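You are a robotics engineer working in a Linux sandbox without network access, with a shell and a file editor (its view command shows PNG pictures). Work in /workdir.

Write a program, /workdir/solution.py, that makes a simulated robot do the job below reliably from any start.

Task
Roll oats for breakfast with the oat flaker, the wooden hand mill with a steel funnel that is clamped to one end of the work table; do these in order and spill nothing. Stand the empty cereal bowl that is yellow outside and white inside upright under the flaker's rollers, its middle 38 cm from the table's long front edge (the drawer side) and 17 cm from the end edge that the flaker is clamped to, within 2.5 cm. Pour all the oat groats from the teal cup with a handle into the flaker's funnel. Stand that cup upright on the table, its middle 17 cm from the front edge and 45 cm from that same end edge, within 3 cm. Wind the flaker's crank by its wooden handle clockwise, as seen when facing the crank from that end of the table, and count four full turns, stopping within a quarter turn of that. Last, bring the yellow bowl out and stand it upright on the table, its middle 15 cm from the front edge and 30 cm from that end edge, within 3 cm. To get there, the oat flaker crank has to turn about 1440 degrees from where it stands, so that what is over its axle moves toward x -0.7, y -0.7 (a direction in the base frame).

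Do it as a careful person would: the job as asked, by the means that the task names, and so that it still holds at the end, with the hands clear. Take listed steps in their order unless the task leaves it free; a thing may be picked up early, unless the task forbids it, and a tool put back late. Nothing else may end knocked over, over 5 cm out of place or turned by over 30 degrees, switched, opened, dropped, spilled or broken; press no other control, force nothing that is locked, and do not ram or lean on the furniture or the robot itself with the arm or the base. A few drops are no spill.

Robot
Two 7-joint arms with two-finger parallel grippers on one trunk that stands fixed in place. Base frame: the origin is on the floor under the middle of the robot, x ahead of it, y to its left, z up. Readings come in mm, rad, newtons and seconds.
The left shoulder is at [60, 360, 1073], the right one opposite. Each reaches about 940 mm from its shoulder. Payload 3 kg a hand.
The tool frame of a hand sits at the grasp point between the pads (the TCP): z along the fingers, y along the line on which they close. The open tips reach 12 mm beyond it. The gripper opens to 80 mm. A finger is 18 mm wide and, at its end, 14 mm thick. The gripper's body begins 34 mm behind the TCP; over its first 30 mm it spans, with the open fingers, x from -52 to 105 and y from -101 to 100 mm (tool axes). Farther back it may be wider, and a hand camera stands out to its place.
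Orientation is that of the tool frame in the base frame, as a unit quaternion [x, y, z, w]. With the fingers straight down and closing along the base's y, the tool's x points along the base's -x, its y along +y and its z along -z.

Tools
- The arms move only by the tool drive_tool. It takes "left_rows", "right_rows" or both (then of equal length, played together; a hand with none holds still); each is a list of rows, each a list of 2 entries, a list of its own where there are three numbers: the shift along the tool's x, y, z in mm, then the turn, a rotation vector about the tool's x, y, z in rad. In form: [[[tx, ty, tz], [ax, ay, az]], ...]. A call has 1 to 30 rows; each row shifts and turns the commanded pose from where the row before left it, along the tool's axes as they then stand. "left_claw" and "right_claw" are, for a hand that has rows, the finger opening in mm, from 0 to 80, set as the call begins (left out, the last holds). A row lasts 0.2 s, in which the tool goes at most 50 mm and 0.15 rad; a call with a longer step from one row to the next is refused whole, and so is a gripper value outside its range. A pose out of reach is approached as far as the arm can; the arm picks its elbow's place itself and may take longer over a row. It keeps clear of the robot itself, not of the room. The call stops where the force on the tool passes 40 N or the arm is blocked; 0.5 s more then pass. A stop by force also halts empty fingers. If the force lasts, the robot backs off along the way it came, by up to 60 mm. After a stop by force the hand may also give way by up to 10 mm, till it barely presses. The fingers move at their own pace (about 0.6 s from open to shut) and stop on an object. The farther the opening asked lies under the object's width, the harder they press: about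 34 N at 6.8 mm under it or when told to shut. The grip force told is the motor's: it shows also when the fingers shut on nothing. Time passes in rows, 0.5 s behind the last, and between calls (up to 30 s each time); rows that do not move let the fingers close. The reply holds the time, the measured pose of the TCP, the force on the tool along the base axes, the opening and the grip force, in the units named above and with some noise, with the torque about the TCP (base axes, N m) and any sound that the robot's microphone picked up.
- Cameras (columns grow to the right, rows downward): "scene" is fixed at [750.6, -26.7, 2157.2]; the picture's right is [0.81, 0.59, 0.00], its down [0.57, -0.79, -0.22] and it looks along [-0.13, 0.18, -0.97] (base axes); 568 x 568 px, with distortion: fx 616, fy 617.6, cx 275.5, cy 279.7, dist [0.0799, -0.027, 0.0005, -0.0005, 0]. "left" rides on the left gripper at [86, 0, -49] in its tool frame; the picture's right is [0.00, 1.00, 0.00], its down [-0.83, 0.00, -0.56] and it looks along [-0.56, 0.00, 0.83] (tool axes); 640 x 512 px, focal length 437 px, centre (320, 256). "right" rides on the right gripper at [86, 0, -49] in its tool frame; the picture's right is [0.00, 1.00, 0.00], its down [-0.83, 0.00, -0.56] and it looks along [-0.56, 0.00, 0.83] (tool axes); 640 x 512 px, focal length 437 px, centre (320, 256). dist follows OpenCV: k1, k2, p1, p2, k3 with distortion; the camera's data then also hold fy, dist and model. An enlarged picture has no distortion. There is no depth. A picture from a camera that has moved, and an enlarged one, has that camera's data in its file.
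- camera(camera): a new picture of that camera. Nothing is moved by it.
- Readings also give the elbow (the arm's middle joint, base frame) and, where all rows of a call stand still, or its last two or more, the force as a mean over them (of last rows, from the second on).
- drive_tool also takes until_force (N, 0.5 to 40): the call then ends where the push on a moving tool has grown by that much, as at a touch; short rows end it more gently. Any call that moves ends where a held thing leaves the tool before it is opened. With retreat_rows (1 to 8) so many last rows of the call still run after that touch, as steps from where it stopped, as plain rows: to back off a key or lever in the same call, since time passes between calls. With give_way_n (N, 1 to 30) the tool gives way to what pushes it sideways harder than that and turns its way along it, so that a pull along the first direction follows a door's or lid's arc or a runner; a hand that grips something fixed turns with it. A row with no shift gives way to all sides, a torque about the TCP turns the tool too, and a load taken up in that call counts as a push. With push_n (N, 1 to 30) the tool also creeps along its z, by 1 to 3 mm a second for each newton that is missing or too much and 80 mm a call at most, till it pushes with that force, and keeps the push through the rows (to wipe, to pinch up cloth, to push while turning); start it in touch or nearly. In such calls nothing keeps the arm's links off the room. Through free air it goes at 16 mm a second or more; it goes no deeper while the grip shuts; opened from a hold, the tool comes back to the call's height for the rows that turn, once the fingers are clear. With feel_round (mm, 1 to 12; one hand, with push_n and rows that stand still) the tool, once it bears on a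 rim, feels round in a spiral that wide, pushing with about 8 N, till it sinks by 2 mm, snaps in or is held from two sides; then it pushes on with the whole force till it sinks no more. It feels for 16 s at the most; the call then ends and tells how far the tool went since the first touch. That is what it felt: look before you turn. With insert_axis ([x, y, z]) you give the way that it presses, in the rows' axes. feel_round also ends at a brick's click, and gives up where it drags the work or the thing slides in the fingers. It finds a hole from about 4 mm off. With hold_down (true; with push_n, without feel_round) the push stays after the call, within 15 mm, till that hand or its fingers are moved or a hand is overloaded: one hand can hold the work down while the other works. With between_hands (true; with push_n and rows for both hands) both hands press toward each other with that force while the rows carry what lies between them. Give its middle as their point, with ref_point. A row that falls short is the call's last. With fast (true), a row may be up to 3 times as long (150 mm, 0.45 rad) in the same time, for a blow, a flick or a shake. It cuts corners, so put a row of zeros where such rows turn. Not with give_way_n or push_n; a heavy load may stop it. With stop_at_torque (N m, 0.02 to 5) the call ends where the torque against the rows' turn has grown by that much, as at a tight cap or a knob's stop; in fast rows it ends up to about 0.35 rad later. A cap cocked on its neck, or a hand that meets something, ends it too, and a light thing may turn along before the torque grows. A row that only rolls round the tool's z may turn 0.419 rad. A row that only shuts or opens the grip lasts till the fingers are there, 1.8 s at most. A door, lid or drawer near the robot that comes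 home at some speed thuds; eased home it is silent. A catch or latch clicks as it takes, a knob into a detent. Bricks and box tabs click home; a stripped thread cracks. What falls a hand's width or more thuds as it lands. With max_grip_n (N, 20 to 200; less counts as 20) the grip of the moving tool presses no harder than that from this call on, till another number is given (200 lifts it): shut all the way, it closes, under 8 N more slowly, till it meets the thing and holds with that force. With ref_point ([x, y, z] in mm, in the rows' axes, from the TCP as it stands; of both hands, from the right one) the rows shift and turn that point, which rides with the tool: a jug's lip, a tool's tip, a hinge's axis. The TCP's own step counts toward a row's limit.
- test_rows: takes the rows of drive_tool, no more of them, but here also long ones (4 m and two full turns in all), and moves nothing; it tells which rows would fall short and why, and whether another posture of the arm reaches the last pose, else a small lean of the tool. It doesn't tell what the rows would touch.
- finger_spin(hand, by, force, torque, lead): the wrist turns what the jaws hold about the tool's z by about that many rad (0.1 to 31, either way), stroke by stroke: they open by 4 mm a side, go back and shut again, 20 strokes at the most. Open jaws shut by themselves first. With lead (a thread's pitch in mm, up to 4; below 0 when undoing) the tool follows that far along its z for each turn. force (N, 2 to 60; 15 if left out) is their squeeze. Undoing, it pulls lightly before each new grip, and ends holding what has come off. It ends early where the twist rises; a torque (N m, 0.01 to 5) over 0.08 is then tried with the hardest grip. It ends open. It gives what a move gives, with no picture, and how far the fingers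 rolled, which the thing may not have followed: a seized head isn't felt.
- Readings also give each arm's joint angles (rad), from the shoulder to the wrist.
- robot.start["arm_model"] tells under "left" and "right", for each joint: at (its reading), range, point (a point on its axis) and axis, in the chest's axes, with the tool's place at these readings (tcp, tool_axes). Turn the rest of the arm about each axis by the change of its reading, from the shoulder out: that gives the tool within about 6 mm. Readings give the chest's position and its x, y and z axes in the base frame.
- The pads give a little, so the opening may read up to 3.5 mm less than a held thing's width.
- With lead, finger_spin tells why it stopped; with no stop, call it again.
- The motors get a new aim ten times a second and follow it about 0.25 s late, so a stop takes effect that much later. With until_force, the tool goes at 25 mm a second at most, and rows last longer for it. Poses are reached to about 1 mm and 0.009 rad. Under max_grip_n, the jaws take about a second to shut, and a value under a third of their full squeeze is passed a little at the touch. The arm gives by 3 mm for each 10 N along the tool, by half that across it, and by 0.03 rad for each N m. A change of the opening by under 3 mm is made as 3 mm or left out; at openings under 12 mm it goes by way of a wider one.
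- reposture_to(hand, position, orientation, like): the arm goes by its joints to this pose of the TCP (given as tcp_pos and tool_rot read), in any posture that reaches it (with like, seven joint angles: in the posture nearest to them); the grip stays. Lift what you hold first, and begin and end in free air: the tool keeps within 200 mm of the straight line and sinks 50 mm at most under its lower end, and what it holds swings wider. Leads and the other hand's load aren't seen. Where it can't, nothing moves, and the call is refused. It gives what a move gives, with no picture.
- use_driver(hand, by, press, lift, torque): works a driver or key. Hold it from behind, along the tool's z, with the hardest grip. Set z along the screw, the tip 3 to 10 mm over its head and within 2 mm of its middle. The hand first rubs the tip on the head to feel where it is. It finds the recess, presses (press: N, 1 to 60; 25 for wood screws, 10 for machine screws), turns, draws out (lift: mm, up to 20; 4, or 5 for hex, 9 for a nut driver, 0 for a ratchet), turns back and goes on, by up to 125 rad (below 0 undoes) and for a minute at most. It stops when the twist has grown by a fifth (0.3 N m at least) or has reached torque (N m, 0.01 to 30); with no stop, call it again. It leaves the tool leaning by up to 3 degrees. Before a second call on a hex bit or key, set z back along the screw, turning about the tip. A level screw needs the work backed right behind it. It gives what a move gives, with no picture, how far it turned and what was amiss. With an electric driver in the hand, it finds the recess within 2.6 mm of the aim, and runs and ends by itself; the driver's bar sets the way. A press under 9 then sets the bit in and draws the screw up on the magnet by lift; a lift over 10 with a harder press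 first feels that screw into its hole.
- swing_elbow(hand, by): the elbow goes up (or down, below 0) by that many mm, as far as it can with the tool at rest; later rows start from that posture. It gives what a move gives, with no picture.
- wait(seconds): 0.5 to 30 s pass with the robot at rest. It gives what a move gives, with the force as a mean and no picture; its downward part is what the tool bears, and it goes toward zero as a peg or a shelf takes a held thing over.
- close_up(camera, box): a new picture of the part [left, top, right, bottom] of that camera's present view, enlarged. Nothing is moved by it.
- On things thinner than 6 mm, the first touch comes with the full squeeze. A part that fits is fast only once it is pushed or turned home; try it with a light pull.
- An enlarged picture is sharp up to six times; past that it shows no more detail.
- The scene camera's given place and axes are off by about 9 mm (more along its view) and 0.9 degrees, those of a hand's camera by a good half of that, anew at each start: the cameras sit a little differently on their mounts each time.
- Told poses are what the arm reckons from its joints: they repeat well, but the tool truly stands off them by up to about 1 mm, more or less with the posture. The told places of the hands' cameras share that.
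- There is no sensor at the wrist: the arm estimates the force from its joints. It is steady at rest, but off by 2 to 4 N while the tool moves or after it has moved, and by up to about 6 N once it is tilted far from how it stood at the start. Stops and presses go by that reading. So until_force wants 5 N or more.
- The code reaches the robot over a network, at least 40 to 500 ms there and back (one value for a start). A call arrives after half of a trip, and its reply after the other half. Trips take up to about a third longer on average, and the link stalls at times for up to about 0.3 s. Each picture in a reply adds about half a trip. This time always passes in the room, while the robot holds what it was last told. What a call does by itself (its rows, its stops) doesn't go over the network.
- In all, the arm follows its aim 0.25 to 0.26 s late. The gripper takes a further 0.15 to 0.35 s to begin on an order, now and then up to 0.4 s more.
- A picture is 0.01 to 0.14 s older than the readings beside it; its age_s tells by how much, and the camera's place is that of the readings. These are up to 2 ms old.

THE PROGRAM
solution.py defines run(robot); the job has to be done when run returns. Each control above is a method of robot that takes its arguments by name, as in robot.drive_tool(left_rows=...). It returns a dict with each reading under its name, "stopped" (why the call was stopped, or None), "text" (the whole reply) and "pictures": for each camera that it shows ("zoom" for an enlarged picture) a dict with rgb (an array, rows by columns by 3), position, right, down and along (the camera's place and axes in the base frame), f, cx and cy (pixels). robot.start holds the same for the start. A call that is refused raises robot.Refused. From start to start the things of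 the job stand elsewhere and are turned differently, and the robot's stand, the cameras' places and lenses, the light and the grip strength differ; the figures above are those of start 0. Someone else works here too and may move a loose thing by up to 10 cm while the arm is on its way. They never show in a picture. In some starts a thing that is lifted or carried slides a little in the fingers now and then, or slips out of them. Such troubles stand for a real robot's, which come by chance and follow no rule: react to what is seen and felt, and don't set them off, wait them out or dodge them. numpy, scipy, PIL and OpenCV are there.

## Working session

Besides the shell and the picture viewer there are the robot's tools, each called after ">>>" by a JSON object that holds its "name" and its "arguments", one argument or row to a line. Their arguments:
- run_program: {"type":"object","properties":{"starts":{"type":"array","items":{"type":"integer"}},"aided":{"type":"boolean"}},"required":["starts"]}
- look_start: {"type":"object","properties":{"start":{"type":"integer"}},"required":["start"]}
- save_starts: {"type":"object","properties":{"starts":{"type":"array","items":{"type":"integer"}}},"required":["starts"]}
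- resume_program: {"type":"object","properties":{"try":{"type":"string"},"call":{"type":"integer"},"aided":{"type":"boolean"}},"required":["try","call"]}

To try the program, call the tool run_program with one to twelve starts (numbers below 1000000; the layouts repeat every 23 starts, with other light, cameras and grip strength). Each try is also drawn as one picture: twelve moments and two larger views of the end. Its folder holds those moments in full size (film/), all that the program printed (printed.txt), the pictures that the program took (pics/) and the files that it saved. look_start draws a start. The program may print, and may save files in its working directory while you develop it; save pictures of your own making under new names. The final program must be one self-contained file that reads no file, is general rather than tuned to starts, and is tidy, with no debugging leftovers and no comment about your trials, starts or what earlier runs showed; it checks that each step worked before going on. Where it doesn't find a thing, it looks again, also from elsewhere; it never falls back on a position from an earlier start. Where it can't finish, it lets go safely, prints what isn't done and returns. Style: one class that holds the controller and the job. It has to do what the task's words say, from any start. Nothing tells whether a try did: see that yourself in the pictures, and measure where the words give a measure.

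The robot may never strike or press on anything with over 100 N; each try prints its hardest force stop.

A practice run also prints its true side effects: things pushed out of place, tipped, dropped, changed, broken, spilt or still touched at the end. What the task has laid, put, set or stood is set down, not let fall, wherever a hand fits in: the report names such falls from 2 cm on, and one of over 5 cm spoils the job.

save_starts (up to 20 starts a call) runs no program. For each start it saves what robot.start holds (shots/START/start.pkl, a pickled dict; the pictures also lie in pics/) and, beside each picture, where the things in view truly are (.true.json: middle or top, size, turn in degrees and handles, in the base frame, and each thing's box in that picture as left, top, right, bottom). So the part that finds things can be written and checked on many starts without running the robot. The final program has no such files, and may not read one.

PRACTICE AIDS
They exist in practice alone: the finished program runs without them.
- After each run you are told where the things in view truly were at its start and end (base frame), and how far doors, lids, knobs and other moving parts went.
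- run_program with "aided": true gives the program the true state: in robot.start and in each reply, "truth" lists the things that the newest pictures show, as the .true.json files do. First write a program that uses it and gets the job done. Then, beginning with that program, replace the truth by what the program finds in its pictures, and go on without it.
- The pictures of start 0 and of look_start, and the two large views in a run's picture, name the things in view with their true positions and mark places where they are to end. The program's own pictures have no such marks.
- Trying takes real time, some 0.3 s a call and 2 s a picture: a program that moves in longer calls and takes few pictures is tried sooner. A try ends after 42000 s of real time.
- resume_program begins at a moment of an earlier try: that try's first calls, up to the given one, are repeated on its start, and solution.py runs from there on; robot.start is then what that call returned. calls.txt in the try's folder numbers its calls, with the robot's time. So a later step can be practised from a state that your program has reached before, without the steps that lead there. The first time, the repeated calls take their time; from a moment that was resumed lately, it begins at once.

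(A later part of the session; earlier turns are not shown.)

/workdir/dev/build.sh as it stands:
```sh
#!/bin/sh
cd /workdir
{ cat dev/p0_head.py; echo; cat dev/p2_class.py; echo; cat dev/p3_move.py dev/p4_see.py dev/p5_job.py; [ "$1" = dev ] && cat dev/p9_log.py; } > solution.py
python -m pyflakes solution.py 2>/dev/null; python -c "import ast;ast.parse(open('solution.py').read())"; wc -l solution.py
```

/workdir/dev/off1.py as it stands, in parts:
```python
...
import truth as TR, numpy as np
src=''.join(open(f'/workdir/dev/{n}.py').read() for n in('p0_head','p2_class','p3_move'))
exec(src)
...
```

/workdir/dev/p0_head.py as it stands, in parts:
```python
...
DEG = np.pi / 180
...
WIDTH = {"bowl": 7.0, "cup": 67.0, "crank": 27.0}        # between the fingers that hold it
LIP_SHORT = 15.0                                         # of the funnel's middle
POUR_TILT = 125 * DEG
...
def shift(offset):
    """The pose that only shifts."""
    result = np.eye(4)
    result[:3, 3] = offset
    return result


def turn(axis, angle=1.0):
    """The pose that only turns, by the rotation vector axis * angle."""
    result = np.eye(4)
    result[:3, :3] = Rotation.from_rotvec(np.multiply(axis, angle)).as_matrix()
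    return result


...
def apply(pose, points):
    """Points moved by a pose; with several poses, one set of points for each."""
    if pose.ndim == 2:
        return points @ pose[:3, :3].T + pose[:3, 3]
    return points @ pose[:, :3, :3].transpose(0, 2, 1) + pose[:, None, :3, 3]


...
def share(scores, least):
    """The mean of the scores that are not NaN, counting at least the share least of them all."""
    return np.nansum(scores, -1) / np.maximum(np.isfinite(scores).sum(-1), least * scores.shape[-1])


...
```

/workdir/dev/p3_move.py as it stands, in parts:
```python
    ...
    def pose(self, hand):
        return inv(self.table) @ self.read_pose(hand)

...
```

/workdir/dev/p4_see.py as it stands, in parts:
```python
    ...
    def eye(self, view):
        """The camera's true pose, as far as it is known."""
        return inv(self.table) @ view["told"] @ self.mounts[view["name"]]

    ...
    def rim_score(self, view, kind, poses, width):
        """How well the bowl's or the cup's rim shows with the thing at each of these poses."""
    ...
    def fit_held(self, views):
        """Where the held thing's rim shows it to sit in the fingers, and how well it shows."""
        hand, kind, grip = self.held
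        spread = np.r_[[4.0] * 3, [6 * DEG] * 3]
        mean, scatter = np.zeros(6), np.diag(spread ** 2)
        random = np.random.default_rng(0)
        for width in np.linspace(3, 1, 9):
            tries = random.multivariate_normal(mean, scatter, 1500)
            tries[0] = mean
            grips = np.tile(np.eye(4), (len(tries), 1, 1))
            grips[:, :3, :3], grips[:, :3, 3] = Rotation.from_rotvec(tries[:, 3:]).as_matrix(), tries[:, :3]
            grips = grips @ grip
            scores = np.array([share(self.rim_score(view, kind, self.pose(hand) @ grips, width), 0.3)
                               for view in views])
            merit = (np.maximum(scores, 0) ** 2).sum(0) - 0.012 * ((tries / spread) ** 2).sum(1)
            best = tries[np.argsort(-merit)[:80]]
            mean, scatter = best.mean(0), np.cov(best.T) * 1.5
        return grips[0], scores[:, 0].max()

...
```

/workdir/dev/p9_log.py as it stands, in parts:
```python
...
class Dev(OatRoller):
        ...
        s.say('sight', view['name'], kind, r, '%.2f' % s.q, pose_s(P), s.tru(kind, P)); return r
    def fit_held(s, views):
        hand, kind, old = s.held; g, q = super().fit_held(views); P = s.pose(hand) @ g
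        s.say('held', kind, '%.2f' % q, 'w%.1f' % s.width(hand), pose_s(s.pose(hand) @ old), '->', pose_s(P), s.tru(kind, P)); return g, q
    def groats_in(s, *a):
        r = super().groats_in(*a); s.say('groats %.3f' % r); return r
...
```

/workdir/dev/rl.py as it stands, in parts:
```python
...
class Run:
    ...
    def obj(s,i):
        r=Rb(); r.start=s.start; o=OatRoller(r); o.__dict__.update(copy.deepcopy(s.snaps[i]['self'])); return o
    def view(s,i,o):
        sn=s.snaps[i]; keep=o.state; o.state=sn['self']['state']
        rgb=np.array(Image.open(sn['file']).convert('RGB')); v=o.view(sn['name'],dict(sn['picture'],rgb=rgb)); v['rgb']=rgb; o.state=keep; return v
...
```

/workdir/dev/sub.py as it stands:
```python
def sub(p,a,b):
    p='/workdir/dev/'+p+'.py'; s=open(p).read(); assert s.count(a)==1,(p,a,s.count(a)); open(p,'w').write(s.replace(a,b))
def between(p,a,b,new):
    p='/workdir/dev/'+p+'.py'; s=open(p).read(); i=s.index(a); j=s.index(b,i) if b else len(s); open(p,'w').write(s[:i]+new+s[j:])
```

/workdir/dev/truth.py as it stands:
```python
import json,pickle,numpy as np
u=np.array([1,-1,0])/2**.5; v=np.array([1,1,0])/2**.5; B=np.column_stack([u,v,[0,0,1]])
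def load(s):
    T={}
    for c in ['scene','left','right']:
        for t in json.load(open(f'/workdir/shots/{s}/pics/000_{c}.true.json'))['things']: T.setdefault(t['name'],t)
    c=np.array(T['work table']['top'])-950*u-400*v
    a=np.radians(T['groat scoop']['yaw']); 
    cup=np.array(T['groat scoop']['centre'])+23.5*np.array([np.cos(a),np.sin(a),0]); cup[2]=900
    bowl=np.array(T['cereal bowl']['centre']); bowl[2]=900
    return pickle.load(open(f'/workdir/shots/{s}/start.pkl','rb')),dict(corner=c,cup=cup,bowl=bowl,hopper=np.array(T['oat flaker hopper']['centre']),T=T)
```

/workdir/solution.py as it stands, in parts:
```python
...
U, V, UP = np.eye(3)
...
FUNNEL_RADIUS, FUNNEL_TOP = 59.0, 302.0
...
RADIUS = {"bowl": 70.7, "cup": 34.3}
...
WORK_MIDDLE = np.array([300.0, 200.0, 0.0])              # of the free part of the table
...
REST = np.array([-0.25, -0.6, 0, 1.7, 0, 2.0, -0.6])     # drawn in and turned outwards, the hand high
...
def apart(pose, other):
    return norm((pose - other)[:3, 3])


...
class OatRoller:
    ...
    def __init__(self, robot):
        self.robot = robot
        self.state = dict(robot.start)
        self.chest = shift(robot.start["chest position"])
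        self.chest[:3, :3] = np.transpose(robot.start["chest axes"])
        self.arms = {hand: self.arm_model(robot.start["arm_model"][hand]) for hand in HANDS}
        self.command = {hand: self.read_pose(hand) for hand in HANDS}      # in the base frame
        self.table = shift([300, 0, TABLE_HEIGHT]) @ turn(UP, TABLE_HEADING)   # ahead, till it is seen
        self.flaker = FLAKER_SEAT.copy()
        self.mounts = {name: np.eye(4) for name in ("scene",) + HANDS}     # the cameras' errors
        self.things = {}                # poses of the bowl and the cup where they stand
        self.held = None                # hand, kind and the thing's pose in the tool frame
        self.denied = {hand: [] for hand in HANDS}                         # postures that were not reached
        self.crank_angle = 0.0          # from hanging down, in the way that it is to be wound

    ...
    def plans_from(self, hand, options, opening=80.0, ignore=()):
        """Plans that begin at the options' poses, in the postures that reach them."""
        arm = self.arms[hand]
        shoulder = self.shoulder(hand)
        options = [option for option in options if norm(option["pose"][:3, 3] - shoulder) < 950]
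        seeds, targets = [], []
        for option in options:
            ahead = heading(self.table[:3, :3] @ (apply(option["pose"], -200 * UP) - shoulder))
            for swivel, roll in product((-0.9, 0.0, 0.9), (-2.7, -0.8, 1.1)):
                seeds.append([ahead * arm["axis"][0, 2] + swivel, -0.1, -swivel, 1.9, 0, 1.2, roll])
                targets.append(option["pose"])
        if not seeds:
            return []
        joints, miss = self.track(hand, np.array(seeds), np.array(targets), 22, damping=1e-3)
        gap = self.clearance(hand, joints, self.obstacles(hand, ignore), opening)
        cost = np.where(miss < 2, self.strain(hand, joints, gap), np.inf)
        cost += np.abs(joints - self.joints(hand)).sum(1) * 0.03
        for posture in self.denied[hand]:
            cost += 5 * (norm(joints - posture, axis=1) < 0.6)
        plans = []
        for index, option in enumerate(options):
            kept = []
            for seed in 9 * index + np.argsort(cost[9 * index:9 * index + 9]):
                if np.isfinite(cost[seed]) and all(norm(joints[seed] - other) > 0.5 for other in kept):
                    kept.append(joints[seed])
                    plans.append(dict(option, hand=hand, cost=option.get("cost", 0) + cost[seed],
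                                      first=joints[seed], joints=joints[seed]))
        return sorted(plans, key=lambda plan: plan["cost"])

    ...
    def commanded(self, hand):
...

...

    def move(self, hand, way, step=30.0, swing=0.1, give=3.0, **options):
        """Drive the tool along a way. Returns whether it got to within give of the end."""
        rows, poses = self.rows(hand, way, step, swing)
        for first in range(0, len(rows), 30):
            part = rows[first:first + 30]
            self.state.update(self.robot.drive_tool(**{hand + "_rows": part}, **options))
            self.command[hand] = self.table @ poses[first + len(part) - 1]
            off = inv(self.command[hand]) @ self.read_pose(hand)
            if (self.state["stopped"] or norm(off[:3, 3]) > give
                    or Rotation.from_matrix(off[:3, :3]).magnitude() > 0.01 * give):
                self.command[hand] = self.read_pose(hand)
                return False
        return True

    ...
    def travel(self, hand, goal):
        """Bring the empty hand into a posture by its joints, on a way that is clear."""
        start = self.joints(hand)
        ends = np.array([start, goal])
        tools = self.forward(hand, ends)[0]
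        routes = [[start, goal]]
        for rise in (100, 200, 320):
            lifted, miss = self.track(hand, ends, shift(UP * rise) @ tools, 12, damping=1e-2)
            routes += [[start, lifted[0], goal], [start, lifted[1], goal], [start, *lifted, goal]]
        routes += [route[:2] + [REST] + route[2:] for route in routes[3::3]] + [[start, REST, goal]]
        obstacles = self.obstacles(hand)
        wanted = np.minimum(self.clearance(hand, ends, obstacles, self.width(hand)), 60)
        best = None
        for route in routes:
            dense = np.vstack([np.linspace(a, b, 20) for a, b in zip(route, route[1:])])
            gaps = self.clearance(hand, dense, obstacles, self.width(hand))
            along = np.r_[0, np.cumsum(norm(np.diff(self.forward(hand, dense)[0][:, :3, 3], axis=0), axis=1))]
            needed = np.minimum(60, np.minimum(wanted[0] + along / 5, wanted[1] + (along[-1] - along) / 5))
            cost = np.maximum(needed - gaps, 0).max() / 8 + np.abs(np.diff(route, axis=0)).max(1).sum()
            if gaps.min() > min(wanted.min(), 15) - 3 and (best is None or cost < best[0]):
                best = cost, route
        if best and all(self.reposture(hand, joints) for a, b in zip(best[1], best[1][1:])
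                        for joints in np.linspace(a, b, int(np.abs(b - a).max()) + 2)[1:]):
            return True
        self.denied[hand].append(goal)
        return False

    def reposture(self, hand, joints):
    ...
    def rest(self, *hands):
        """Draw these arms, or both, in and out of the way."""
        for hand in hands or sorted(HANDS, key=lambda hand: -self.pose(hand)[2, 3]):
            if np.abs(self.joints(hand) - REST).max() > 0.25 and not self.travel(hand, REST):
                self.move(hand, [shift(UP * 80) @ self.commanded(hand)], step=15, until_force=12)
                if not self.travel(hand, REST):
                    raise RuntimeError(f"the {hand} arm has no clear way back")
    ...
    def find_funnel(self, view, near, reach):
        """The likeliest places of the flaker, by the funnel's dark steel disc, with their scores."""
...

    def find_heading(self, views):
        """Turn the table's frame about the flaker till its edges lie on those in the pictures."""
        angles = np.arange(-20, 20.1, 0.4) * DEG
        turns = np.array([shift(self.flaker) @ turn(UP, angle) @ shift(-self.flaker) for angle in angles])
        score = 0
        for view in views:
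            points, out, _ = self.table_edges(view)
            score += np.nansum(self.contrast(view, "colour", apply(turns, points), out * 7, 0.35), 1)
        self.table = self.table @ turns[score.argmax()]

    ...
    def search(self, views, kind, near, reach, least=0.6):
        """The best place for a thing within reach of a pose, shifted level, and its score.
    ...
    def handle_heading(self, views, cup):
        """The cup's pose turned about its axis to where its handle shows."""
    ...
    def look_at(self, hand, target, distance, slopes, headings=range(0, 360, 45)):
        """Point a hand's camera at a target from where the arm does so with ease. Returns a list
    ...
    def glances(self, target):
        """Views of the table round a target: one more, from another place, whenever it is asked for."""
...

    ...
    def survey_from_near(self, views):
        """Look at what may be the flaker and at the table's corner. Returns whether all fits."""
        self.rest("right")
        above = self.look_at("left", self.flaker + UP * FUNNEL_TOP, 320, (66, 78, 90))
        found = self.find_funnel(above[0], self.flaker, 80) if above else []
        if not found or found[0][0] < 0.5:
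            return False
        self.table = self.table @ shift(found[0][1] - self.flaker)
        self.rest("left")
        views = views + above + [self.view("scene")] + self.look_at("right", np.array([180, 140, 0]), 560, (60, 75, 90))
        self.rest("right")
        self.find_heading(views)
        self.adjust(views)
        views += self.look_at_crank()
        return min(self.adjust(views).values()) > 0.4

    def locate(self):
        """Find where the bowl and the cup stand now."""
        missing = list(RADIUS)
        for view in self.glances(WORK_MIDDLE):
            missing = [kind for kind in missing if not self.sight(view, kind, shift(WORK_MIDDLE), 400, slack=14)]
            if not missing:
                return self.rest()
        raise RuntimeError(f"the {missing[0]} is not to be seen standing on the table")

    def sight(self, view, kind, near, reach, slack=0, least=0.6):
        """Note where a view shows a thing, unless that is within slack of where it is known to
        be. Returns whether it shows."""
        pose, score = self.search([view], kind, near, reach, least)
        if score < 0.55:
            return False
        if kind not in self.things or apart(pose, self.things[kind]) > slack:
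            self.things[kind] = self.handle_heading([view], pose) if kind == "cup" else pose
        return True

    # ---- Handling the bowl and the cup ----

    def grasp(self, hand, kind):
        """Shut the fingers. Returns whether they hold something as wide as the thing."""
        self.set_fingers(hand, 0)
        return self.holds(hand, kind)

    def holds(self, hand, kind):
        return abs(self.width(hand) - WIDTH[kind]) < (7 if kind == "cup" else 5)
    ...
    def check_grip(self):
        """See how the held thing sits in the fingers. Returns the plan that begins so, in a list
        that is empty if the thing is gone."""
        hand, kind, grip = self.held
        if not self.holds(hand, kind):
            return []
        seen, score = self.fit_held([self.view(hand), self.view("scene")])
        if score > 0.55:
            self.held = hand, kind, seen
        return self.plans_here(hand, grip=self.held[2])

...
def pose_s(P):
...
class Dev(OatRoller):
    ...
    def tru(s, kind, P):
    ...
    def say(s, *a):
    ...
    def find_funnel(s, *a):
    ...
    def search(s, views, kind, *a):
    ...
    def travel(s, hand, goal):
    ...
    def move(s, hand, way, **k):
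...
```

```bash
cd /workdir && python - <<'E'
exec(open('/workdir/dev/sub.py').read())
sub('p4_see',"        spread = np.r_[[4.0] * 3, [6 * DEG] * 3]\n","        spread = PLAY[kind]\n")
sub('p4_see',"merit = (np.maximum(scores, 0) ** 2).sum(0) - 0.012 *","merit = (np.maximum(scores, 0) ** 2).sum(0) - PRIOR *")
sub('p0_head',"LIP_SHORT = ","PLAY = {'cup': np.r_[[4.0] * 3, [6 * DEG] * 3], 'bowl': np.r_[[4.0] * 3, [6 * DEG] * 3]}; PRIOR = 0.012\nLIP_SHORT = ")
E
cat > dev/off7.py <<'E'
exec(open('/workdir/dev/rl.py').read())
def cases(pattern):
    for d in sorted(glob.glob('/workdir/runs/'+pattern)):
        R=Run(d)
        for i,sn in enumerate(R.snaps):
            if sn['by'][0]=='check_grip' and sn['name']!='scene': yield R,i
def centre(P,kind): return apply(P,np.array([23.5,0,35]) if kind=='cup' else np.array([0,0,29.8]))
if __name__=='__main__':
    variants=[eval(a) for a in sys.argv[2:]]
    res={k:[] for k in('cup','bowl')}
    for R,i in cases(sys.argv[1]):
        o=R.obj(i); o.state=R.snaps[i]['self']['state']; hand,kind,g=o.held
        first=R.snaps[i-1]['by'][0]=='pick'
        if first: g0=g
        views=[R.view(i,o),R.view(i+1,o)]
        t=R.snaps[i+1]['truth'][{'bowl':'cereal bowl','cup':'groat scoop'}[kind]]
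        c=apply(inv(o.table),np.array(t['centre'],float)); T=o.pose(hand)
        def err(g):
            P=T@g; e=centre(P,kind)-c
            return np.r_[norm(e[:2]),abs(e[2]),abs(np.arccos(min(P[2,2],1))/DEG-t['tilt'])]
        row=[np.r_[err(g0),0]]
        for sp,pr,nv in variants:
            PLAY[kind]=np.r_[sp[:3],np.array(sp[3:])*DEG]; PRIOR=pr; o.held=hand,kind,g0
            f,q=o.fit_held(views[:nv]); row.append(np.r_[err(f),q*10])
        res[kind].append(row)
    for k,r in res.items():
        r=np.array(r); print(k,len(r)); print(np.c_[r.mean(0),np.percentile(r,90,axis=0)[:,:3],r.max(0)[:,:3]])
E
export OMP_NUM_THREADS=1; V="([4,4,4,6,6,6],.012,2) ([3,1,3,1.5,6,1.5],.012,2) ([3,1,3,1.5,6,1.5],.03,2) ([3,1,3,1.5,6,1.5],.012,1) ([2,2,2,3,8,3],.012,2) ([2,2,2,3,8,3],.03,2)"; (python dev/off7.py '010_start1*' $V > /tmp/a.txt &); time python dev/off7.py '010_start[034568]' $V; cat /tmp/a.txt
```

```text
cup 31
[[2.7 0.9 0.4 0.  4.  1.7 0.8 5.  2.  1. ]
 [3.8 2.  2.1 8.4 5.8 5.4 3.7 7.2 9.  8.3]
 [3.8 1.7 2.  7.7 5.8 5.1 4.2 8.9 7.1 6.6]
 [3.7 1.4 1.5 7.6 5.4 2.7 4.  8.4 5.6 4.9]
 [3.5 1.6 1.3 6.9 5.1 5.3 3.3 5.9 6.7 5.6]
 [3.9 1.7 2.7 7.9 5.8 4.3 6.6 7.9 6.  9.1]
 [3.9 1.6 2.1 7.6 6.  4.2 6.  6.7 5.4 7.9]]
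bowl 24
[[2.8 2.2 2.3 0.  3.9 4.6 3.5 4.9 5.9 6.1]
 [2.8 2.2 1.5 5.8 4.1 4.3 3.  6.5 7.1 6.4]
 [2.4 2.8 1.8 5.  3.9 4.9 2.9 4.5 8.2 7.4]
 [2.1 2.  1.5 4.8 3.6 4.3 2.6 5.4 5.8 7.3]
 [2.3 2.3 1.6 5.3 4.5 5.  3.  6.  5.7 7.8]
 [2.4 2.4 1.8 5.2 3.7 4.7 3.5 5.5 8.  5.4]
 [2.1 2.3 1.6 4.9 3.5 4.1 3.  4.9 7.2 4.7]]
cup 24
[[ 3.   1.1  0.4  0.   4.6  2.3  0.4  4.9  4.3  2.2]
 [ 3.4  2.6  2.3  8.3  5.6  4.8  4.3  7.5  8.6  5.9]
 [ 3.8  2.1  1.6  7.3  6.   4.9  4.8  8.1  6.8  6. ]
 [ 4.   1.5  1.5  7.   5.7  2.9  3.9  6.2  5.2  5.8]
 [ 4.5  1.2  1.3  6.   6.2  2.   4.   9.9  5.   5.1]
 [ 4.1  1.8  2.5  7.5  5.8  4.2  5.8  6.9  5.5 10. ]
 [ 4.3  1.5  2.1  7.3  6.2  3.3  6.1  6.6  5.   9.2]]
bowl 14
[[ 3.   1.6  2.6  0.   4.7  2.4  3.3  5.   5.8 10.5]
 [ 3.3  3.4  2.2  6.7  5.4  4.9  5.3  5.5  9.9  5.8]
 [ 2.4  2.7  2.3  5.2  3.6  4.9  5.5  4.9  7.4  7.5]
 [ 1.9  2.1  2.4  4.9  3.1  2.9  5.4  3.8  7.1  8. ]
 [ 1.8  2.2  2.2  5.4  3.   3.7  4.5  3.5  7.   7.4]
 [ 2.2  2.1  2.9  6.1  3.3  3.6  5.2  3.6  6.2  6.4]
 [ 1.9  2.2  2.5  6.   3.1  3.8  4.3  3.8  7.7  7.5]]
real	1m36.083s
user	1m32.674s
sys	0m0.216s
```

```bash
cd /workdir && python - <<'E'
exec(open('/workdir/dev/sub.py').read())
sub('p0_head',"PLAY = {'cup': np.r_[[4.0] * 3, [6 * DEG] * 3], 'bowl': np.r_[[4.0] * 3, [6 * DEG] * 3]}; PRIOR = 0.012\n","")
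between('p4_see',"\n    def fit_held","    def groats_in",'''    def fit_held(self, view, play):
        """Where the held thing's rim shows it to sit in the fingers, and how well it shows. play
        is how far it may have slid along and turned about each of the tool's axes."""
        hand, kind, grip = self.held
        mean, scatter = np.zeros(6), np.diag(play ** 2)
        random = np.random.default_rng(0)
        for width in np.linspace(3, 1.5, 9):
            tries = random.multivariate_normal(mean, scatter, 1500)
            tries[0] = mean
            grips = np.tile(np.eye(4), (len(tries), 1, 1))
            grips[:, :3, :3], grips[:, :3, 3] = Rotation.from_rotvec(tries[:, 3:]).as_matrix(), tries[:, :3]
            grips = grips @ grip
            scores = share(self.rim_score(view, kind, self.pose(hand) @ grips, width), 0.3)
            best = tries[np.argsort(0.015 * ((tries / play) ** 2).sum(1) - scores)[:80]]
            mean, scatter = best.mean(0), np.cov(best.T) * 1.5
        return grips[0], scores[0]

''')
E
cat > dev/off8.py <<'E'
exec(open('/workdir/dev/off7.py').read().split("if __name__")[0])
P_=lambda *a: np.r_[a[:3],np.array(a[3:])*DEG]
tight,wide=P_(1.2,1.2,1.2,.7,.7,.7),P_(5,2,5,2,12,2)
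slips=[np.eye(4),turn(V,15*DEG),turn(V,-15*DEG),shift([8,0,6]),shift([-6,0,5])@turn(V,8*DEG)]
for R,i in cases(sys.argv[1]):
    o=R.obj(i); o.state=R.snaps[i]['self']['state']; hand,kind,g=o.held
    if R.snaps[i-1]['by'][0]=='pick': g0=g
    v=R.view(i,o); t=R.snaps[i+1]['truth'][{'bowl':'cereal bowl','cup':'groat scoop'}[kind]]
    c=apply(inv(o.table),np.array(t['centre'],float)); T=o.pose(hand)
    def err(g):
        P=T@g; return '%4.1f/%3.0f'%(norm(centre(P,kind)-c),np.arccos(min(P[2,2],1))/DEG-t['tilt'])
    out=f'{kind:4} {R.d[-7:]} {i:2} {err(g0)}'
    for S in slips:
        o.held=hand,kind,S@g0; _,q0=o.fit_held(v,tight); f,q=o.fit_held(v,wide)
        out+=f' | {q0:.2f} {q:.2f} {err(f)}'
    print(out)
E
export OMP_NUM_THREADS=1; (python dev/off8.py '010_start1*' > /tmp/a.txt &); python dev/off8.py '010_start[034568]' > /tmp/b.txt; cat /tmp/a.txt /tmp/b.txt | sort -s -k1,1
```

```text
bowl start10 14  2.9/ -1 | 0.57 0.82  2.1/  1 | 0.20 0.86  3.4/ -1 | 0.17 0.88  1.3/  2 | 0.44 0.77  2.9/  2 | 0.65 0.79  7.6/ -1
bowl start10 16  3.7/ -2 | 0.70 0.85  1.6/  1 | 0.20 0.88  1.8/  1 | -0.00 0.87  1.4/  2 | 0.37 0.89  1.9/  2 | 0.54 0.80  5.2/  0
bowl start10 58  1.6/ -1 | 0.62 0.75  0.8/  1 | 0.14 0.74  1.7/ -0 | 0.07 0.89  2.3/  2 | 0.36 0.86  1.6/  2 | 0.36 0.46  8.0/  1
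bowl start10 60  1.0/ -1 | 0.36 0.83  4.6/  1 | 0.23 0.94  7.2/  2 | 0.02 0.84  2.0/ -1 | 0.44 0.85  2.0/ -1 | 0.65 0.92 11.3/  3
bowl start11 14  3.7/ -2 | 0.61 0.64  1.9/ -1 | 0.41 0.84  1.4/ -1 | 0.06 0.64  3.1/  0 | 0.35 0.73  2.0/  0 | 0.40 0.61  6.0/ -1
bowl start11 16  7.7/-11 | 0.60 0.90  6.7/ -7 | 0.41 0.91  5.4/ -6 | 0.18 0.90  7.3/ -7 | 0.33 0.92  6.4/ -7 | 0.50 0.90  1.4/ -4
bowl start11 42  4.7/ -2 | 0.48 0.97  2.4/  2 | 0.43 0.90  1.9/ -2 | 0.37 0.92  3.6/  3 | 0.13 0.91  3.1/  3 | 0.28 0.72  5.5/ -2
bowl start11 44  5.1/ -2 | 0.82 0.87  2.2/ -3 | 0.14 0.86  1.6/ -3 | 0.16 0.84  3.9/ -4 | 0.12 0.84  3.7/ -3 | 0.60 0.81  6.8/ -1
bowl start14 14  4.0/ -3 | 0.45 0.84  6.5/ -3 | -0.04 0.89  7.0/ -2 | 0.15 0.76  1.8/ -0 | 0.32 0.75  2.2/  1 | 0.18 0.88  9.4/ -1
bowl start14 16  3.2/ -3 | 0.24 0.77  2.8/ -3 | 0.01 0.79  1.4/ -4 | 0.36 0.78  2.9/ -4 | 0.17 0.77  2.0/ -4 | 0.72 0.61  9.7/ -2
bowl start14 51  2.9/ -2 | 0.73 0.69  2.7/  2 | 0.20 0.76  3.9/  1 | 0.40 0.72  2.3/  3 | 0.23 0.67  3.8/  2 | 0.66 0.73 14.3/  0
bowl start14 53  2.1/ -2 | 0.11 0.74  3.5/  2 | 0.14 0.75  3.3/  2 | 0.33 0.72  3.9/  3 | 0.34 0.79  4.2/  7 | 0.14 0.65 11.7/ -1
bowl start15 14  2.8/ -3 | 0.74 0.73  2.7/ -1 | 0.14 0.81  1.6/ -2 | 0.06 0.73  3.3/ -0 | 0.21 0.74  1.9/ -1 | 0.31 0.84  7.6/ -2
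bowl start15 16  2.7/  1 | 0.77 0.81  1.8/  4 | 0.10 0.83  3.5/  2 | 0.44 0.78  1.7/  6 | 0.22 0.62  2.6/  5 | 0.97 0.98 12.5/  1
bowl _start0 16  3.5/ -3 | 0.51 0.66  3.0/ -2 | 0.19 0.75  2.9/ -1 | 0.17 0.59  2.2/ -2 | 0.45 0.74  5.0/ -3 | 0.51 0.76  3.9/ -2
bowl _start0 18  4.0/ -0 | 0.48 0.64  4.0/ -2 | 0.11 0.64  4.2/ -1 | 0.27 0.56  3.4/ -1 | 0.18 0.62  4.7/ -2 | 0.17 0.71  4.7/  1
bowl _start0 52  1.8/ -2 | 0.54 0.88  5.4/ -2 | 0.07 0.98  6.8/ -2 | -0.02 0.81  3.5/  1 | 0.48 0.74  5.0/  1 | 0.37 0.99 10.3/ -1
bowl _start0 54  2.7/  1 | 0.66 0.75  6.0/  1 | 0.12 0.80  5.7/  1 | 0.06 0.58  3.4/ -0 | 0.53 0.64  3.0/  0 | 0.51 0.72  8.4/  2
bowl _start3 14  7.4/ -6 | 0.49 0.50  5.5/ -5 | 0.13 0.58  9.6/ -0 | 0.28 0.49  7.4/ -1 | 0.04 0.56  6.8/ -5 | 0.34 0.51  4.3/ -5
bowl _start3 16  7.0/  2 | 0.50 0.58  4.5/  1 | 0.38 0.52  2.6/  2 | 0.31 0.53  4.9/  1 | 0.34 0.68  5.3/  1 | 0.56 0.66  7.2/  2
bowl _start3 44  4.4/ -2 | 0.53 0.87  3.0/  0 | 0.24 0.83  4.6/ -1 | -0.07 0.88  3.0/  0 | 0.56 0.87  3.4/  0 | 0.35 0.76  7.6/ -2
bowl _start3 46  3.9/  1 | 0.29 0.70  6.1/  3 | 0.24 0.69  6.5/  3 | -0.03 0.74  1.1/ -1 | 0.43 0.69  1.7/ -1 | 0.61 0.64 10.3/  4
bowl _start4 14  3.3/ -1 | 0.30 0.49  4.4/  3 | 0.00 0.50  6.0/  3 | 0.16 0.45  5.9/  4 | 0.06 0.44  5.5/  3 | 0.06 0.50  9.7/  2
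bowl _start4 16  2.3/ -2 | 0.27 0.30  2.6/  4 | 0.07 0.50  7.6/  1 | 0.17 0.47 18.8/ 22 | 0.16 0.49  5.2/  0 | 0.28 0.33  9.5/ -0
bowl _start4 60  3.0/ -5 | 0.51 0.84  3.0/ -1 | 0.07 0.83  2.4/ -2 | 0.20 0.84  4.9/  1 | 0.46 0.80  2.9/  2 | 0.39 0.76  6.5/ -5
bowl _start4 62  4.3/ -1 | 0.46 0.52  2.6/ -2 | 0.23 0.54  1.9/ -1 | -0.09 0.58  3.7/ -3 | 0.33 0.64  3.3/ -4 | 0.49 0.73  6.1/ -0
bowl _start5 16  2.5/ -3 | 0.65 0.76  3.5/ -2 | 0.02 0.76  3.6/ -2 | 0.13 0.78  3.2/ -1 | 0.48 0.73  4.3/ -2 | 0.64 0.73  8.1/ -1
bowl _start5 18  3.1/ -3 | 0.76 0.83  2.1/ -1 | -0.01 0.93  2.4/ -2 | 0.11 0.85  1.4/ -0 | 0.22 0.15 12.4/  1 | 0.62 0.72  6.9/ -3
bowl _start5 46  3.8/ -2 | 0.74 0.61  3.1/ -0 | 0.28 0.18  4.1/ -2 | 0.14 0.70  4.1/  2 | 0.14 0.20  7.5/ -2 | 0.33 0.71  5.0/ -2
bowl _start5 48  4.2/ -2 | 0.54 0.76  2.0/ -1 | 0.24 0.72  4.8/ -1 | 0.11 0.74  2.9/ -0 | 0.33 0.80  1.8/ -0 | 0.14 0.61  8.5/ -0
bowl _start6 14  3.0/ -2 | 0.72 0.57  6.1/ -1 | 0.10 0.65  4.9/ -1 | 0.24 0.60  3.2/  1 | 0.67 0.58  3.0/  2 | 0.38 0.52  7.9/ -1
bowl _start6 16  6.1/ -4 | 0.17 0.77  6.0/ -7 | 0.25 0.81  4.8/ -6 | 0.40 0.73  6.9/ -8 | 0.29 0.78  5.4/ -7 | 0.23 0.85 12.2/  1
bowl _start6 42  2.9/ -2 | 0.21 0.43  4.7/ -2 | -0.00 0.91  8.0/  0 | 0.48 0.86  3.0/  0 | 0.73 0.72  5.8/ -2 | 0.10 0.92 11.1/  2
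bowl _start6 44  3.0/ -2 | 0.66 0.69  3.0/ -3 | 0.28 0.72  0.2/ -2 | 0.43 0.70  4.7/ -2 | 0.25 0.71  0.9/ -2 | 0.84 0.64  3.7/ -2
bowl _start8 14  2.7/ -2 | 0.84 0.82  2.2/  2 | 0.17 0.72  1.5/  1 | 0.30 0.82  3.4/  3 | 0.43 0.82  2.5/  2 | 0.15 0.86  7.6/ -2
bowl _start8 16  3.3/ -1 | 0.38 0.74  4.6/ -1 | 0.01 0.78  6.1/  1 | 0.24 0.74  4.5/ -1 | 0.69 0.48  5.4/ -1 | 0.64 0.74 10.2/  2
bowl _start8 42  4.4/ -3 | 0.50 0.84  6.5/  3 | 0.21 0.46  2.9/ -1 | -0.00 0.81  6.7/  4 | 0.72 0.80  3.8/  3 | 0.28 0.79  9.4/ -2
bowl _start8 44  4.5/  1 | 0.39 0.61  2.2/ -2 | 0.25 0.63  1.4/ -2 | -0.04 0.78  3.8/ -2 | 0.39 0.72  1.2/ -2 | 0.20 0.52  6.8/ -1
cup  start10 23  0.8/  0 | 1.00 1.00  2.5/  1 | 0.95 1.00  9.5/  9 | 0.95 0.97  5.7/ 14 | 0.81 1.00  5.3/  1 | 0.83 0.92  9.2/  9
cup  start10 25  1.7/ -0 | 1.00 1.00  4.2/ -1 | 0.31 1.00  9.0/  6 | 0.96 1.00  2.6/  7 | 0.86 0.96  8.0/  2 | 0.31 0.97 12.5/  9
cup  start10 31  4.9/  0 | 0.98 1.00  6.2/  2 | 0.98 1.00 11.9/ 14 | 0.73 1.00  4.5/ 11 | 0.20 1.00  6.1/  7 | 0.84 0.92 12.3/ 12
cup  start10 33  4.3/  0 | 0.79 0.91  4.2/  1 | 0.99 0.99 10.8/ 15 | 0.82 0.96  4.5/  4 | 0.84 0.97  4.8/  5 | 0.83 0.95 12.5/ 17
cup  start10 36  3.8/ -0 | 0.86 0.90  4.1/  0 | 1.00 1.00 10.0/ 15 | 0.83 0.95  4.3/  4 | 0.32 0.99  6.0/  5 | 0.89 0.94 11.1/ 11
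cup  start10 38  4.6/ -0 | 0.88 0.91  6.3/ -2 | 0.89 0.84 11.9/ 12 | 0.91 0.94  3.9/  1 | 0.19 0.90  6.4/  1 | 0.73 0.88 11.6/  3
cup  start10 44  4.3/  0 | 1.00 1.00  4.3/  0 | 0.61 0.72 11.8/ 13 | 0.97 0.97  7.0/ 15 | 0.24 0.96 10.8/  6 | 0.70 0.85 10.6/  8
cup  start10 46  3.1/ -0 | 0.80 0.86  3.3/ -0 | 0.63 0.76 10.8/ 10 | 0.85 1.00  8.2/ 10 | 0.35 1.00  7.4/  3 | 0.60 0.80  9.3/  6
cup  start11 23  2.9/  0 | 0.36 0.87  4.0/  2 | 0.97 0.97  9.1/ 15 | 0.34 0.83  2.3/  8 | 0.87 1.00  5.2/  2 | 0.81 0.91 11.3/ 13
cup  start11 25  1.7/ -0 | 0.41 0.68  2.7/ -1 | 1.00 1.00  8.5/  5 | 0.31 0.84  2.4/  7 | 0.80 0.96  4.4/  7 | 0.82 0.92 10.3/  3
cup  start11 28  1.4/ -0 | 0.53 0.75  1.9/ -1 | 1.00 1.00  7.9/  6 | 0.46 0.84  1.5/  7 | 0.93 0.98  3.9/  6 | 0.86 0.95  9.2/  3
cup  start11 30  2.6/ -0 | 0.61 0.82  3.4/  0 | 1.00 1.00  8.8/ 13 | 0.40 0.82  2.5/  1 | 0.93 0.91  5.2/  1 | 0.82 0.93 10.9/ 10
cup  start14 23  3.2/  0 | 0.56 0.54  3.7/  4 | 0.00 0.56  6.2/  5 | 0.23 0.51  5.5/  9 | 0.24 0.51 12.9/  8 | 0.56 0.64  7.9/  1
cup  start14 25  3.5/  0 | 0.56 0.52  4.4/  5 | 0.00 0.56  6.1/  4 | 0.21 0.54  5.7/  8 | 0.20 0.49 13.3/  9 | 0.56 0.59  8.6/  1
cup  start14 31  2.7/  0 | 0.79 0.97  3.4/  2 | 0.96 0.97 10.3/ 15 | 0.90 0.80  3.1/ 11 | 0.16 0.93  4.6/  7 | 0.80 0.93 10.6/ 13
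cup  start14 33  2.6/ -0 | 0.79 0.91  4.1/  1 | 0.96 0.97 10.8/ 14 | 0.83 0.86  2.7/  5 | 0.24 0.96  4.2/  2 | 0.79 0.90  9.9/ 11
cup  start14 36  4.5/ -2 | 0.60 0.86  3.5/  0 | 0.81 0.94  7.9/ 12 | 0.37 0.94  5.0/ -0 | 0.95 0.97  5.8/  1 | 0.77 0.97 11.0/ 15
cup  start14 38  2.7/ -2 | 0.57 0.83  3.8/ -0 | 0.71 0.94  9.1/ 12 | 0.35 0.87  3.1/  0 | 0.65 0.88  5.4/ -1 | 0.74 0.97  9.9/ 11
cup  start15 23  3.0/  0 | 0.65 0.81 10.3/  7 | 0.19 0.81 10.2/  1 | 0.37 0.79 13.5/ 15 | 0.14 0.74  8.3/  5 | 0.13 0.83 11.0/  1
cup  start15 25  2.4/  0 | 0.55 0.63  9.2/  2 | 0.18 0.83 10.2/ -0 | 0.27 0.61 14.7/ 14 | 0.16 0.74  8.2/  5 | 0.16 0.83 11.1/ -1
cup  start15 31  5.0/  0 | 0.89 0.97  5.7/  0 | 1.00 1.00 11.3/ 15 | 0.94 0.94  4.8/ 10 | 0.96 0.90  7.4/  9 | 0.89 0.94 13.3/ 11
cup  start15 33  4.5/ -0 | 0.57 0.84  4.9/ -0 | 1.00 1.00 10.9/ 14 | 0.82 0.93  4.3/  8 | 0.20 1.00  7.0/  7 | 0.85 0.93 13.4/  9
cup  start15 36  4.5/ -0 | 0.77 0.95  4.9/  0 | 1.00 1.00 10.8/ 14 | 0.90 0.93  4.3/  7 | 0.20 1.00  7.1/  7 | 0.88 0.96 13.1/  9
cup  start15 38  5.3/ -0 | 0.89 0.98  5.7/ -0 | 1.00 1.00 11.1/ 13 | 0.80 0.75  5.2/  8 | 0.38 0.85  8.0/  8 | 0.84 0.97 13.7/  9
cup  _start0 25  2.6/ -1 | 1.00 0.96  3.9/  3 | 0.28 1.00  6.0/  2 | 0.93 0.92  8.2/ 13 | 0.82 0.93  8.3/  3 | 0.32 0.92  8.7/  1
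cup  _start0 27  1.5/ -0 | 0.90 0.93  4.3/  2 | 0.11 0.96  7.7/  7 | 0.90 0.94  8.5/ 11 | 0.82 0.93  5.4/  0 | 0.19 0.91  8.2/ -1
cup  _start0 33  1.5/ -1 | 0.97 0.98  1.6/ -1 | 1.00 1.00  9.2/ 14 | 0.76 0.91  4.1/ 11 | 0.18 1.00  4.0/  8 | 0.87 0.93  8.8/ 12
cup  _start0 35  2.4/  1 | 0.96 0.92  1.8/  2 | 1.00 0.99  9.1/ 16 | 0.75 0.87  3.0/  7 | 0.18 0.94  4.1/  7 | 0.74 0.81  6.6/ 11
cup  _start0 38  1.6/ -0 | 1.00 0.89  1.3/ -1 | 1.00 1.00  8.0/ 15 | 0.81 0.91  4.9/  7 | 0.31 0.99  5.0/  7 | 0.83 0.90  5.8/  9
cup  _start0 40  2.2/  0 | 0.96 0.96  2.2/  0 | 0.93 0.94  9.8/ 15 | 0.73 0.99  4.2/ -1 | 0.27 0.93  4.3/ -4 | 0.93 0.94  8.6/ 10
cup  _start3 23  2.7/ -1 | 0.49 0.98  3.5/ -0 | 0.99 1.00  8.6/ 14 | 0.84 0.97  2.9/  8 | 1.00 1.00  4.9/  7 | 0.83 0.96 10.8/ 10
cup  _start3 25  2.2/ -1 | 0.77 0.92  2.6/ -1 | 0.98 0.98  7.8/ 10 | 0.83 0.89  2.6/  6 | 0.82 0.96  3.4/  6 | 0.71 0.95  8.1/  8
cup  _start3 28  1.9/ -0 | 0.80 0.92  2.1/ -0 | 0.98 1.00  7.7/ 11 | 0.89 0.92  2.9/  7 | 0.50 0.99  4.4/ 10 | 0.76 0.92  8.5/  8
cup  _start3 30  2.2/ -0 | 0.63 0.86  2.5/  0 | 1.00 1.00  7.5/ 14 | 0.96 0.98  2.8/  6 | 1.00 1.00  4.1/  4 | 0.84 0.95  9.7/ 12
cup  _start4 23  2.2/  0 | 0.56 0.70  8.0/  7 | 0.02 0.74  9.1/  2 | 0.54 0.68 10.3/ 12 | 0.59 0.74  8.6/  7 | 0.19 0.69 17.5/  2
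cup  _start4 25  2.7/  0 | 0.61 0.67  6.0/  5 | 0.13 0.68  6.0/  0 | 0.52 0.64  8.6/ 11 | 0.52 0.66  6.5/  0 | 0.12 0.79 18.0/  3
cup  _start4 31  2.7/  0 | 0.96 0.94  4.2/  1 | 0.98 0.94 12.9/ 18 | 0.99 1.00  3.3/ 11 | 0.20 0.83  5.4/ 10 | 0.91 0.85 10.9/  9
cup  _start4 33  3.8/ -0 | 0.79 0.95  4.3/ -0 | 0.99 0.94  9.8/ 13 | 0.83 0.96  5.0/  5 | 0.82 0.99  5.4/  2 | 0.91 0.96 11.8/  6
cup  _start4 36  3.8/ -0 | 0.85 0.89  4.0/ -0 | 0.94 0.98 10.7/ 13 | 0.78 0.94  4.4/  5 | 0.82 0.93  7.7/  4 | 0.91 0.96 12.1/  8
cup  _start4 38  3.6/ -0 | 0.94 1.00  4.1/ -0 | 1.00 1.00 10.7/ 12 | 0.93 0.95  3.8/  2 | 0.22 0.98  5.3/  1 | 0.88 0.97 10.9/  7
cup  _start4 40  3.7/ -0 | 0.90 0.95  3.8/  0 | 0.99 0.99 10.4/ 12 | 0.40 0.95  4.0/  1 | 0.21 0.98  5.6/ -0 | 0.81 0.95 11.7/  6
cup  _start4 46  1.5/  0 | 0.54 0.79 15.8/ 11 | 0.01 0.83 14.9/  3 | 0.50 0.70 17.7/ 17 | 0.53 0.70  6.9/  3 | 0.04 0.83 15.0/  5
cup  _start4 48  1.4/  1 | 0.59 0.83 16.6/  3 | 0.01 0.73  7.4/ -1 | 0.59 0.74 17.8/  9 | 0.52 0.70  7.5/  3 | 0.01 0.83 14.8/ -3
cup  _start5 25  3.4/  0 | 0.97 1.00  4.5/  1 | 1.00 1.00 10.2/ 15 | 0.90 0.99  2.9/  9 | 0.99 1.00  6.2/  8 | 0.90 0.97 11.1/ 10
cup  _start5 27  3.6/  0 | 0.90 1.00  3.8/  1 | 0.98 0.98  8.8/ 15 | 0.85 0.96  3.8/  1 | 0.26 0.96  5.8/  3 | 0.85 0.94  7.4/  9
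cup  _start5 30  4.1/  0 | 0.81 0.92  4.1/  0 | 0.99 0.89  8.3/ 14 | 0.87 0.91  3.5/  1 | 0.28 0.97  6.4/  4 | 0.76 0.88  9.6/ 10
cup  _start5 32  3.6/ -0 | 0.79 0.92  4.1/  0 | 1.00 1.00 10.2/ 15 | 0.42 0.99  2.9/  3 | 1.00 1.00  6.1/  2 | 0.74 0.95 12.0/ 10
cup  _start6 23  3.7/  0 | 0.71 0.93  4.9/  1 | 0.99 0.99 10.8/ 15 | 0.80 0.80  3.8/ 11 | 0.91 0.93  5.9/ 10 | 0.78 0.93 12.2/ 13
cup  _start6 25  2.9/  0 | 0.42 0.95  5.5/  1 | 0.93 0.98 11.4/ 13 | 0.37 0.85  2.5/  1 | 0.99 0.96  5.6/  0 | 0.69 0.96 12.4/ 11
cup  _start6 28  2.9/  0 | 0.69 0.95  4.3/  1 | 0.99 0.99 10.5/ 12 | 0.79 0.88  2.9/  1 | 0.24 0.94  5.4/  0 | 0.73 0.97 12.3/ 11
cup  _start6 30  3.0/  1 | 0.61 0.90  4.1/  2 | 0.97 0.97 10.0/ 14 | 0.81 0.85  3.4/  1 | 0.37 0.98  6.0/  0 | 0.83 0.92 11.2/ 12
cup  _start8 23  4.9/  0 | 0.86 0.92  5.3/  1 | 1.00 1.00 11.6/ 15 | 0.67 0.68  4.7/ 11 | 0.24 0.99  7.5/ 10 | 0.84 0.92 12.8/ 12
cup  _start8 25  4.1/ -0 | 0.85 0.92  3.4/ -0 | 0.95 1.00 11.6/ 16 | 0.83 0.97  4.6/  9 | 0.14 0.96  7.0/ 11 | 0.78 0.95  6.8/  4
cup  _start8 28  5.2/ -0 | 0.83 0.88  5.5/ -0 | 0.89 0.88  9.8/ 11 | 0.85 0.86  5.7/  8 | 0.16 0.92  7.8/ 10 | 0.84 0.88 10.3/ 10
cup  _start8 30  4.6/  0 | 1.00 1.00  6.0/  1 | 0.97 0.98 11.2/ 14 | 0.47 0.99  4.6/  9 | 0.27 1.00  7.2/  8 | 0.91 0.97 12.9/ 10
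```

```bash
cd /workdir && python - <<'E'
exec(open('/workdir/dev/sub.py').read())
sub('p4_see',"    def find_heading(",'''    def aim_by_funnel(self, view):
        """Turn a camera on its mount till the funnel shows where it is known to be."""
        for _, place in self.find_funnel(view, self.flaker, 70)[:1]:
            seen, known = apply(inv(self.eye(view)), np.array([place, self.flaker]) + UP * FUNNEL_TOP)
            self.mounts[view["name"]] = self.mounts[view["name"]] @ turn(np.cross(seen, known) / (seen @ known))

    def find_heading(''')
sub('p5_job','''        views = views + above + [self.view("scene")] + self.look_at("right", np.array([180, 140, 0]), 560, (60, 75, 90))
''','''        views = views + above + [self.view("scene")]
        self.aim_by_funnel(views[-1])
        views += self.look_at("right", np.array([180, 140, 0]), 560, (60, 75, 90))
''')
between('p5_job',"    def locate(self)","    # ---- Handling",'''    def locate(self):
        """Find where the bowl and the cup stand now."""
        missing = list(RADIUS)
        for view in self.glances(WORK_MIDDLE):
            missing = [kind for kind in missing if not self.sight(view, kind, shift(WORK_MIDDLE), 400)]
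            if not missing:
                return self.rest()
        raise RuntimeError(f"the {missing[0]} is not to be seen standing on the table")

    def sight(self, view, kind, near, reach, least=0.6):
        """Note where a view shows a thing, and return whether it does. A hand's camera sees more
        exactly than the scene's, which counts only where it shows that the thing has moved."""
        pose, score = self.search([view], kind, near, reach, least)
        if score < 0.55:
            return False
        if view["name"] == "scene":
            before, self.from_afar[kind] = self.from_afar.get(kind), pose
            if before is not None and (apart(pose, before) < 7 or apart(pose, self.things[kind]) < 12):
                return True
        self.things[kind] = self.handle_heading([view], pose) if kind == "cup" else pose
        return True

''')
sub('p2_class',"        self.held = None  ","        self.from_afar = {}             # and where the scene's camera last showed them\n        self.held = None  ")
sub('p5_job','''        seen, score = self.fit_held([self.view(hand), self.view("scene")])
        if score > 0.55:
            self.held = hand, kind, seen
''','')
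sub('p3_move',"swing=0.1, give=3.0,","swing=0.1, give=5.0,")
sub('p3_move','''        if best and all(self.reposture(hand, joints) for a, b in zip(best[1], best[1][1:])
                        for joints in np.linspace(a, b, int(np.abs(b - a).max()) + 2)[1:]):
            return True
        self.denied[hand].append(goal)
        return False
''','''        if best is None:
            self.denied[hand].append(goal)
            return False
        for a, b in zip(best[1], best[1][1:]):
            for joints in np.linspace(a, b, int(np.abs(b - a).max()) + 2)[1:]:
                before = self.joints(hand)
                if not self.reposture(hand, joints):
                    self.denied[hand] += [joints, goal]
                    if norm(self.joints(hand) - before) > 0.05:
                        self.reposture(hand, before)
                    return False
        return True
''')
sub('p3_move',"            if gaps.min() >","            cost += sum(norm(dense - posture, axis=1).min() < 0.3 for posture in self.denied[hand])\n            if gaps.min() >")
between('p3_move',"            if np.abs(self.joints(hand) - REST)",None,'''            for lift in (0, 0, 80, 0):
                if lift:
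                    self.move(hand, [shift(UP * lift) @ self.commanded(hand)], step=15, until_force=12)
                if np.abs(self.joints(hand) - REST).max() < 0.25 or self.travel(hand, REST):
                    break
            else:
                raise RuntimeError(f"the {hand} arm has no clear way back")

''')
sub('p2_class',"        for posture in self.denied[hand]:\n            cost += 5 * (norm(joints - posture, axis=1) < 0.6)\n","        cost += sum(2.5 * (norm(joints - posture, axis=1) < 0.6) for posture in self.denied[hand])\n")
between('p9_log',"    def fit_held","    def groats_in",'''    def check_grip(s):
        hand, kind, old = s.held; s.view(hand); s.view('scene'); r = super().check_grip(); P = s.pose(hand) @ s.held[2]
        s.say('held', kind, bool(r), 'w%.1f' % s.width(hand), pose_s(s.pose(hand) @ old), '->', pose_s(P), s.tru(kind, P)); return r
''')
E
echo "
Dev.wind = lambda s: None" > dev/p8_nowind.py; sh dev/build.sh dev; cat dev/p8_nowind.py >> solution.py; OMP_NUM_THREADS=1 python dev/off1.py 0 3 14 15 22 2>&1 | cut -c1-250
```

```text
1350 solution.py
 0 (147,116,0)(380,27,90) bowl  1.25 2s | pour right   -     -   3s | pour left  7.67 10.89(120,105,90) 5s | stage 2.2(300,195,30) 2.4(300,105,30) 10s  2.57(300,195,30) left  3.92(440,170,0) fin  0.20 17s | crank   -   17s | crank  3.55 -105 45 19s |
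 3 (76,180,0)(241,73,90) bowl  2.44 1s | pour right  2.71  3.10(448,160,80) 5s | pour left  6.08  6.81(445,161,60) 9s | stage 2.3(300,195,0) 2.3(210,195,30) 18s  2.83(300,195,0) left  3.12(440,170,0) fin  0.20 30s | crank  5.98 75 35 31s | crank  7.6
14 (186,210,0)(349,220,90) bowl  1.15 2s | pour right   -     -   2s | pour left  5.19  5.72(445,161,60) 6s | stage 2.2(300,195,60) 2.2(300,195,30) 11s  2.43(300,195,60) left  2.62(440,166,20) fin  0.19 20s | crank   -   20s | crank  3.64 -120 45 21s
15 (78,168,0)(307,272,90) bowl  1.55 2s | pour right  5.08  5.42(455,161,120) 7s | pour left  4.65  5.27(445,161,60) 10s | stage 2.2(300,195,0) 2.3(210,195,30) 20s  2.75(300,195,90) right  2.63(451,160,100) fin  0.23 30s | crank  6.41 90 45 31s | cra
22 (237,158,0)(291,288,90) bowl  1.90 2s | pour right  6.49  6.85(448,160,80) 4s | pour left  7.64  9.65(300,195,90) 5s | stage 2.4(300,195,60) 2.4(300,105,30) 15s  2.94(300,195,90) right  3.01(451,160,100) fin  0.23 23s | crank  6.50 75 45 24s | cra
```

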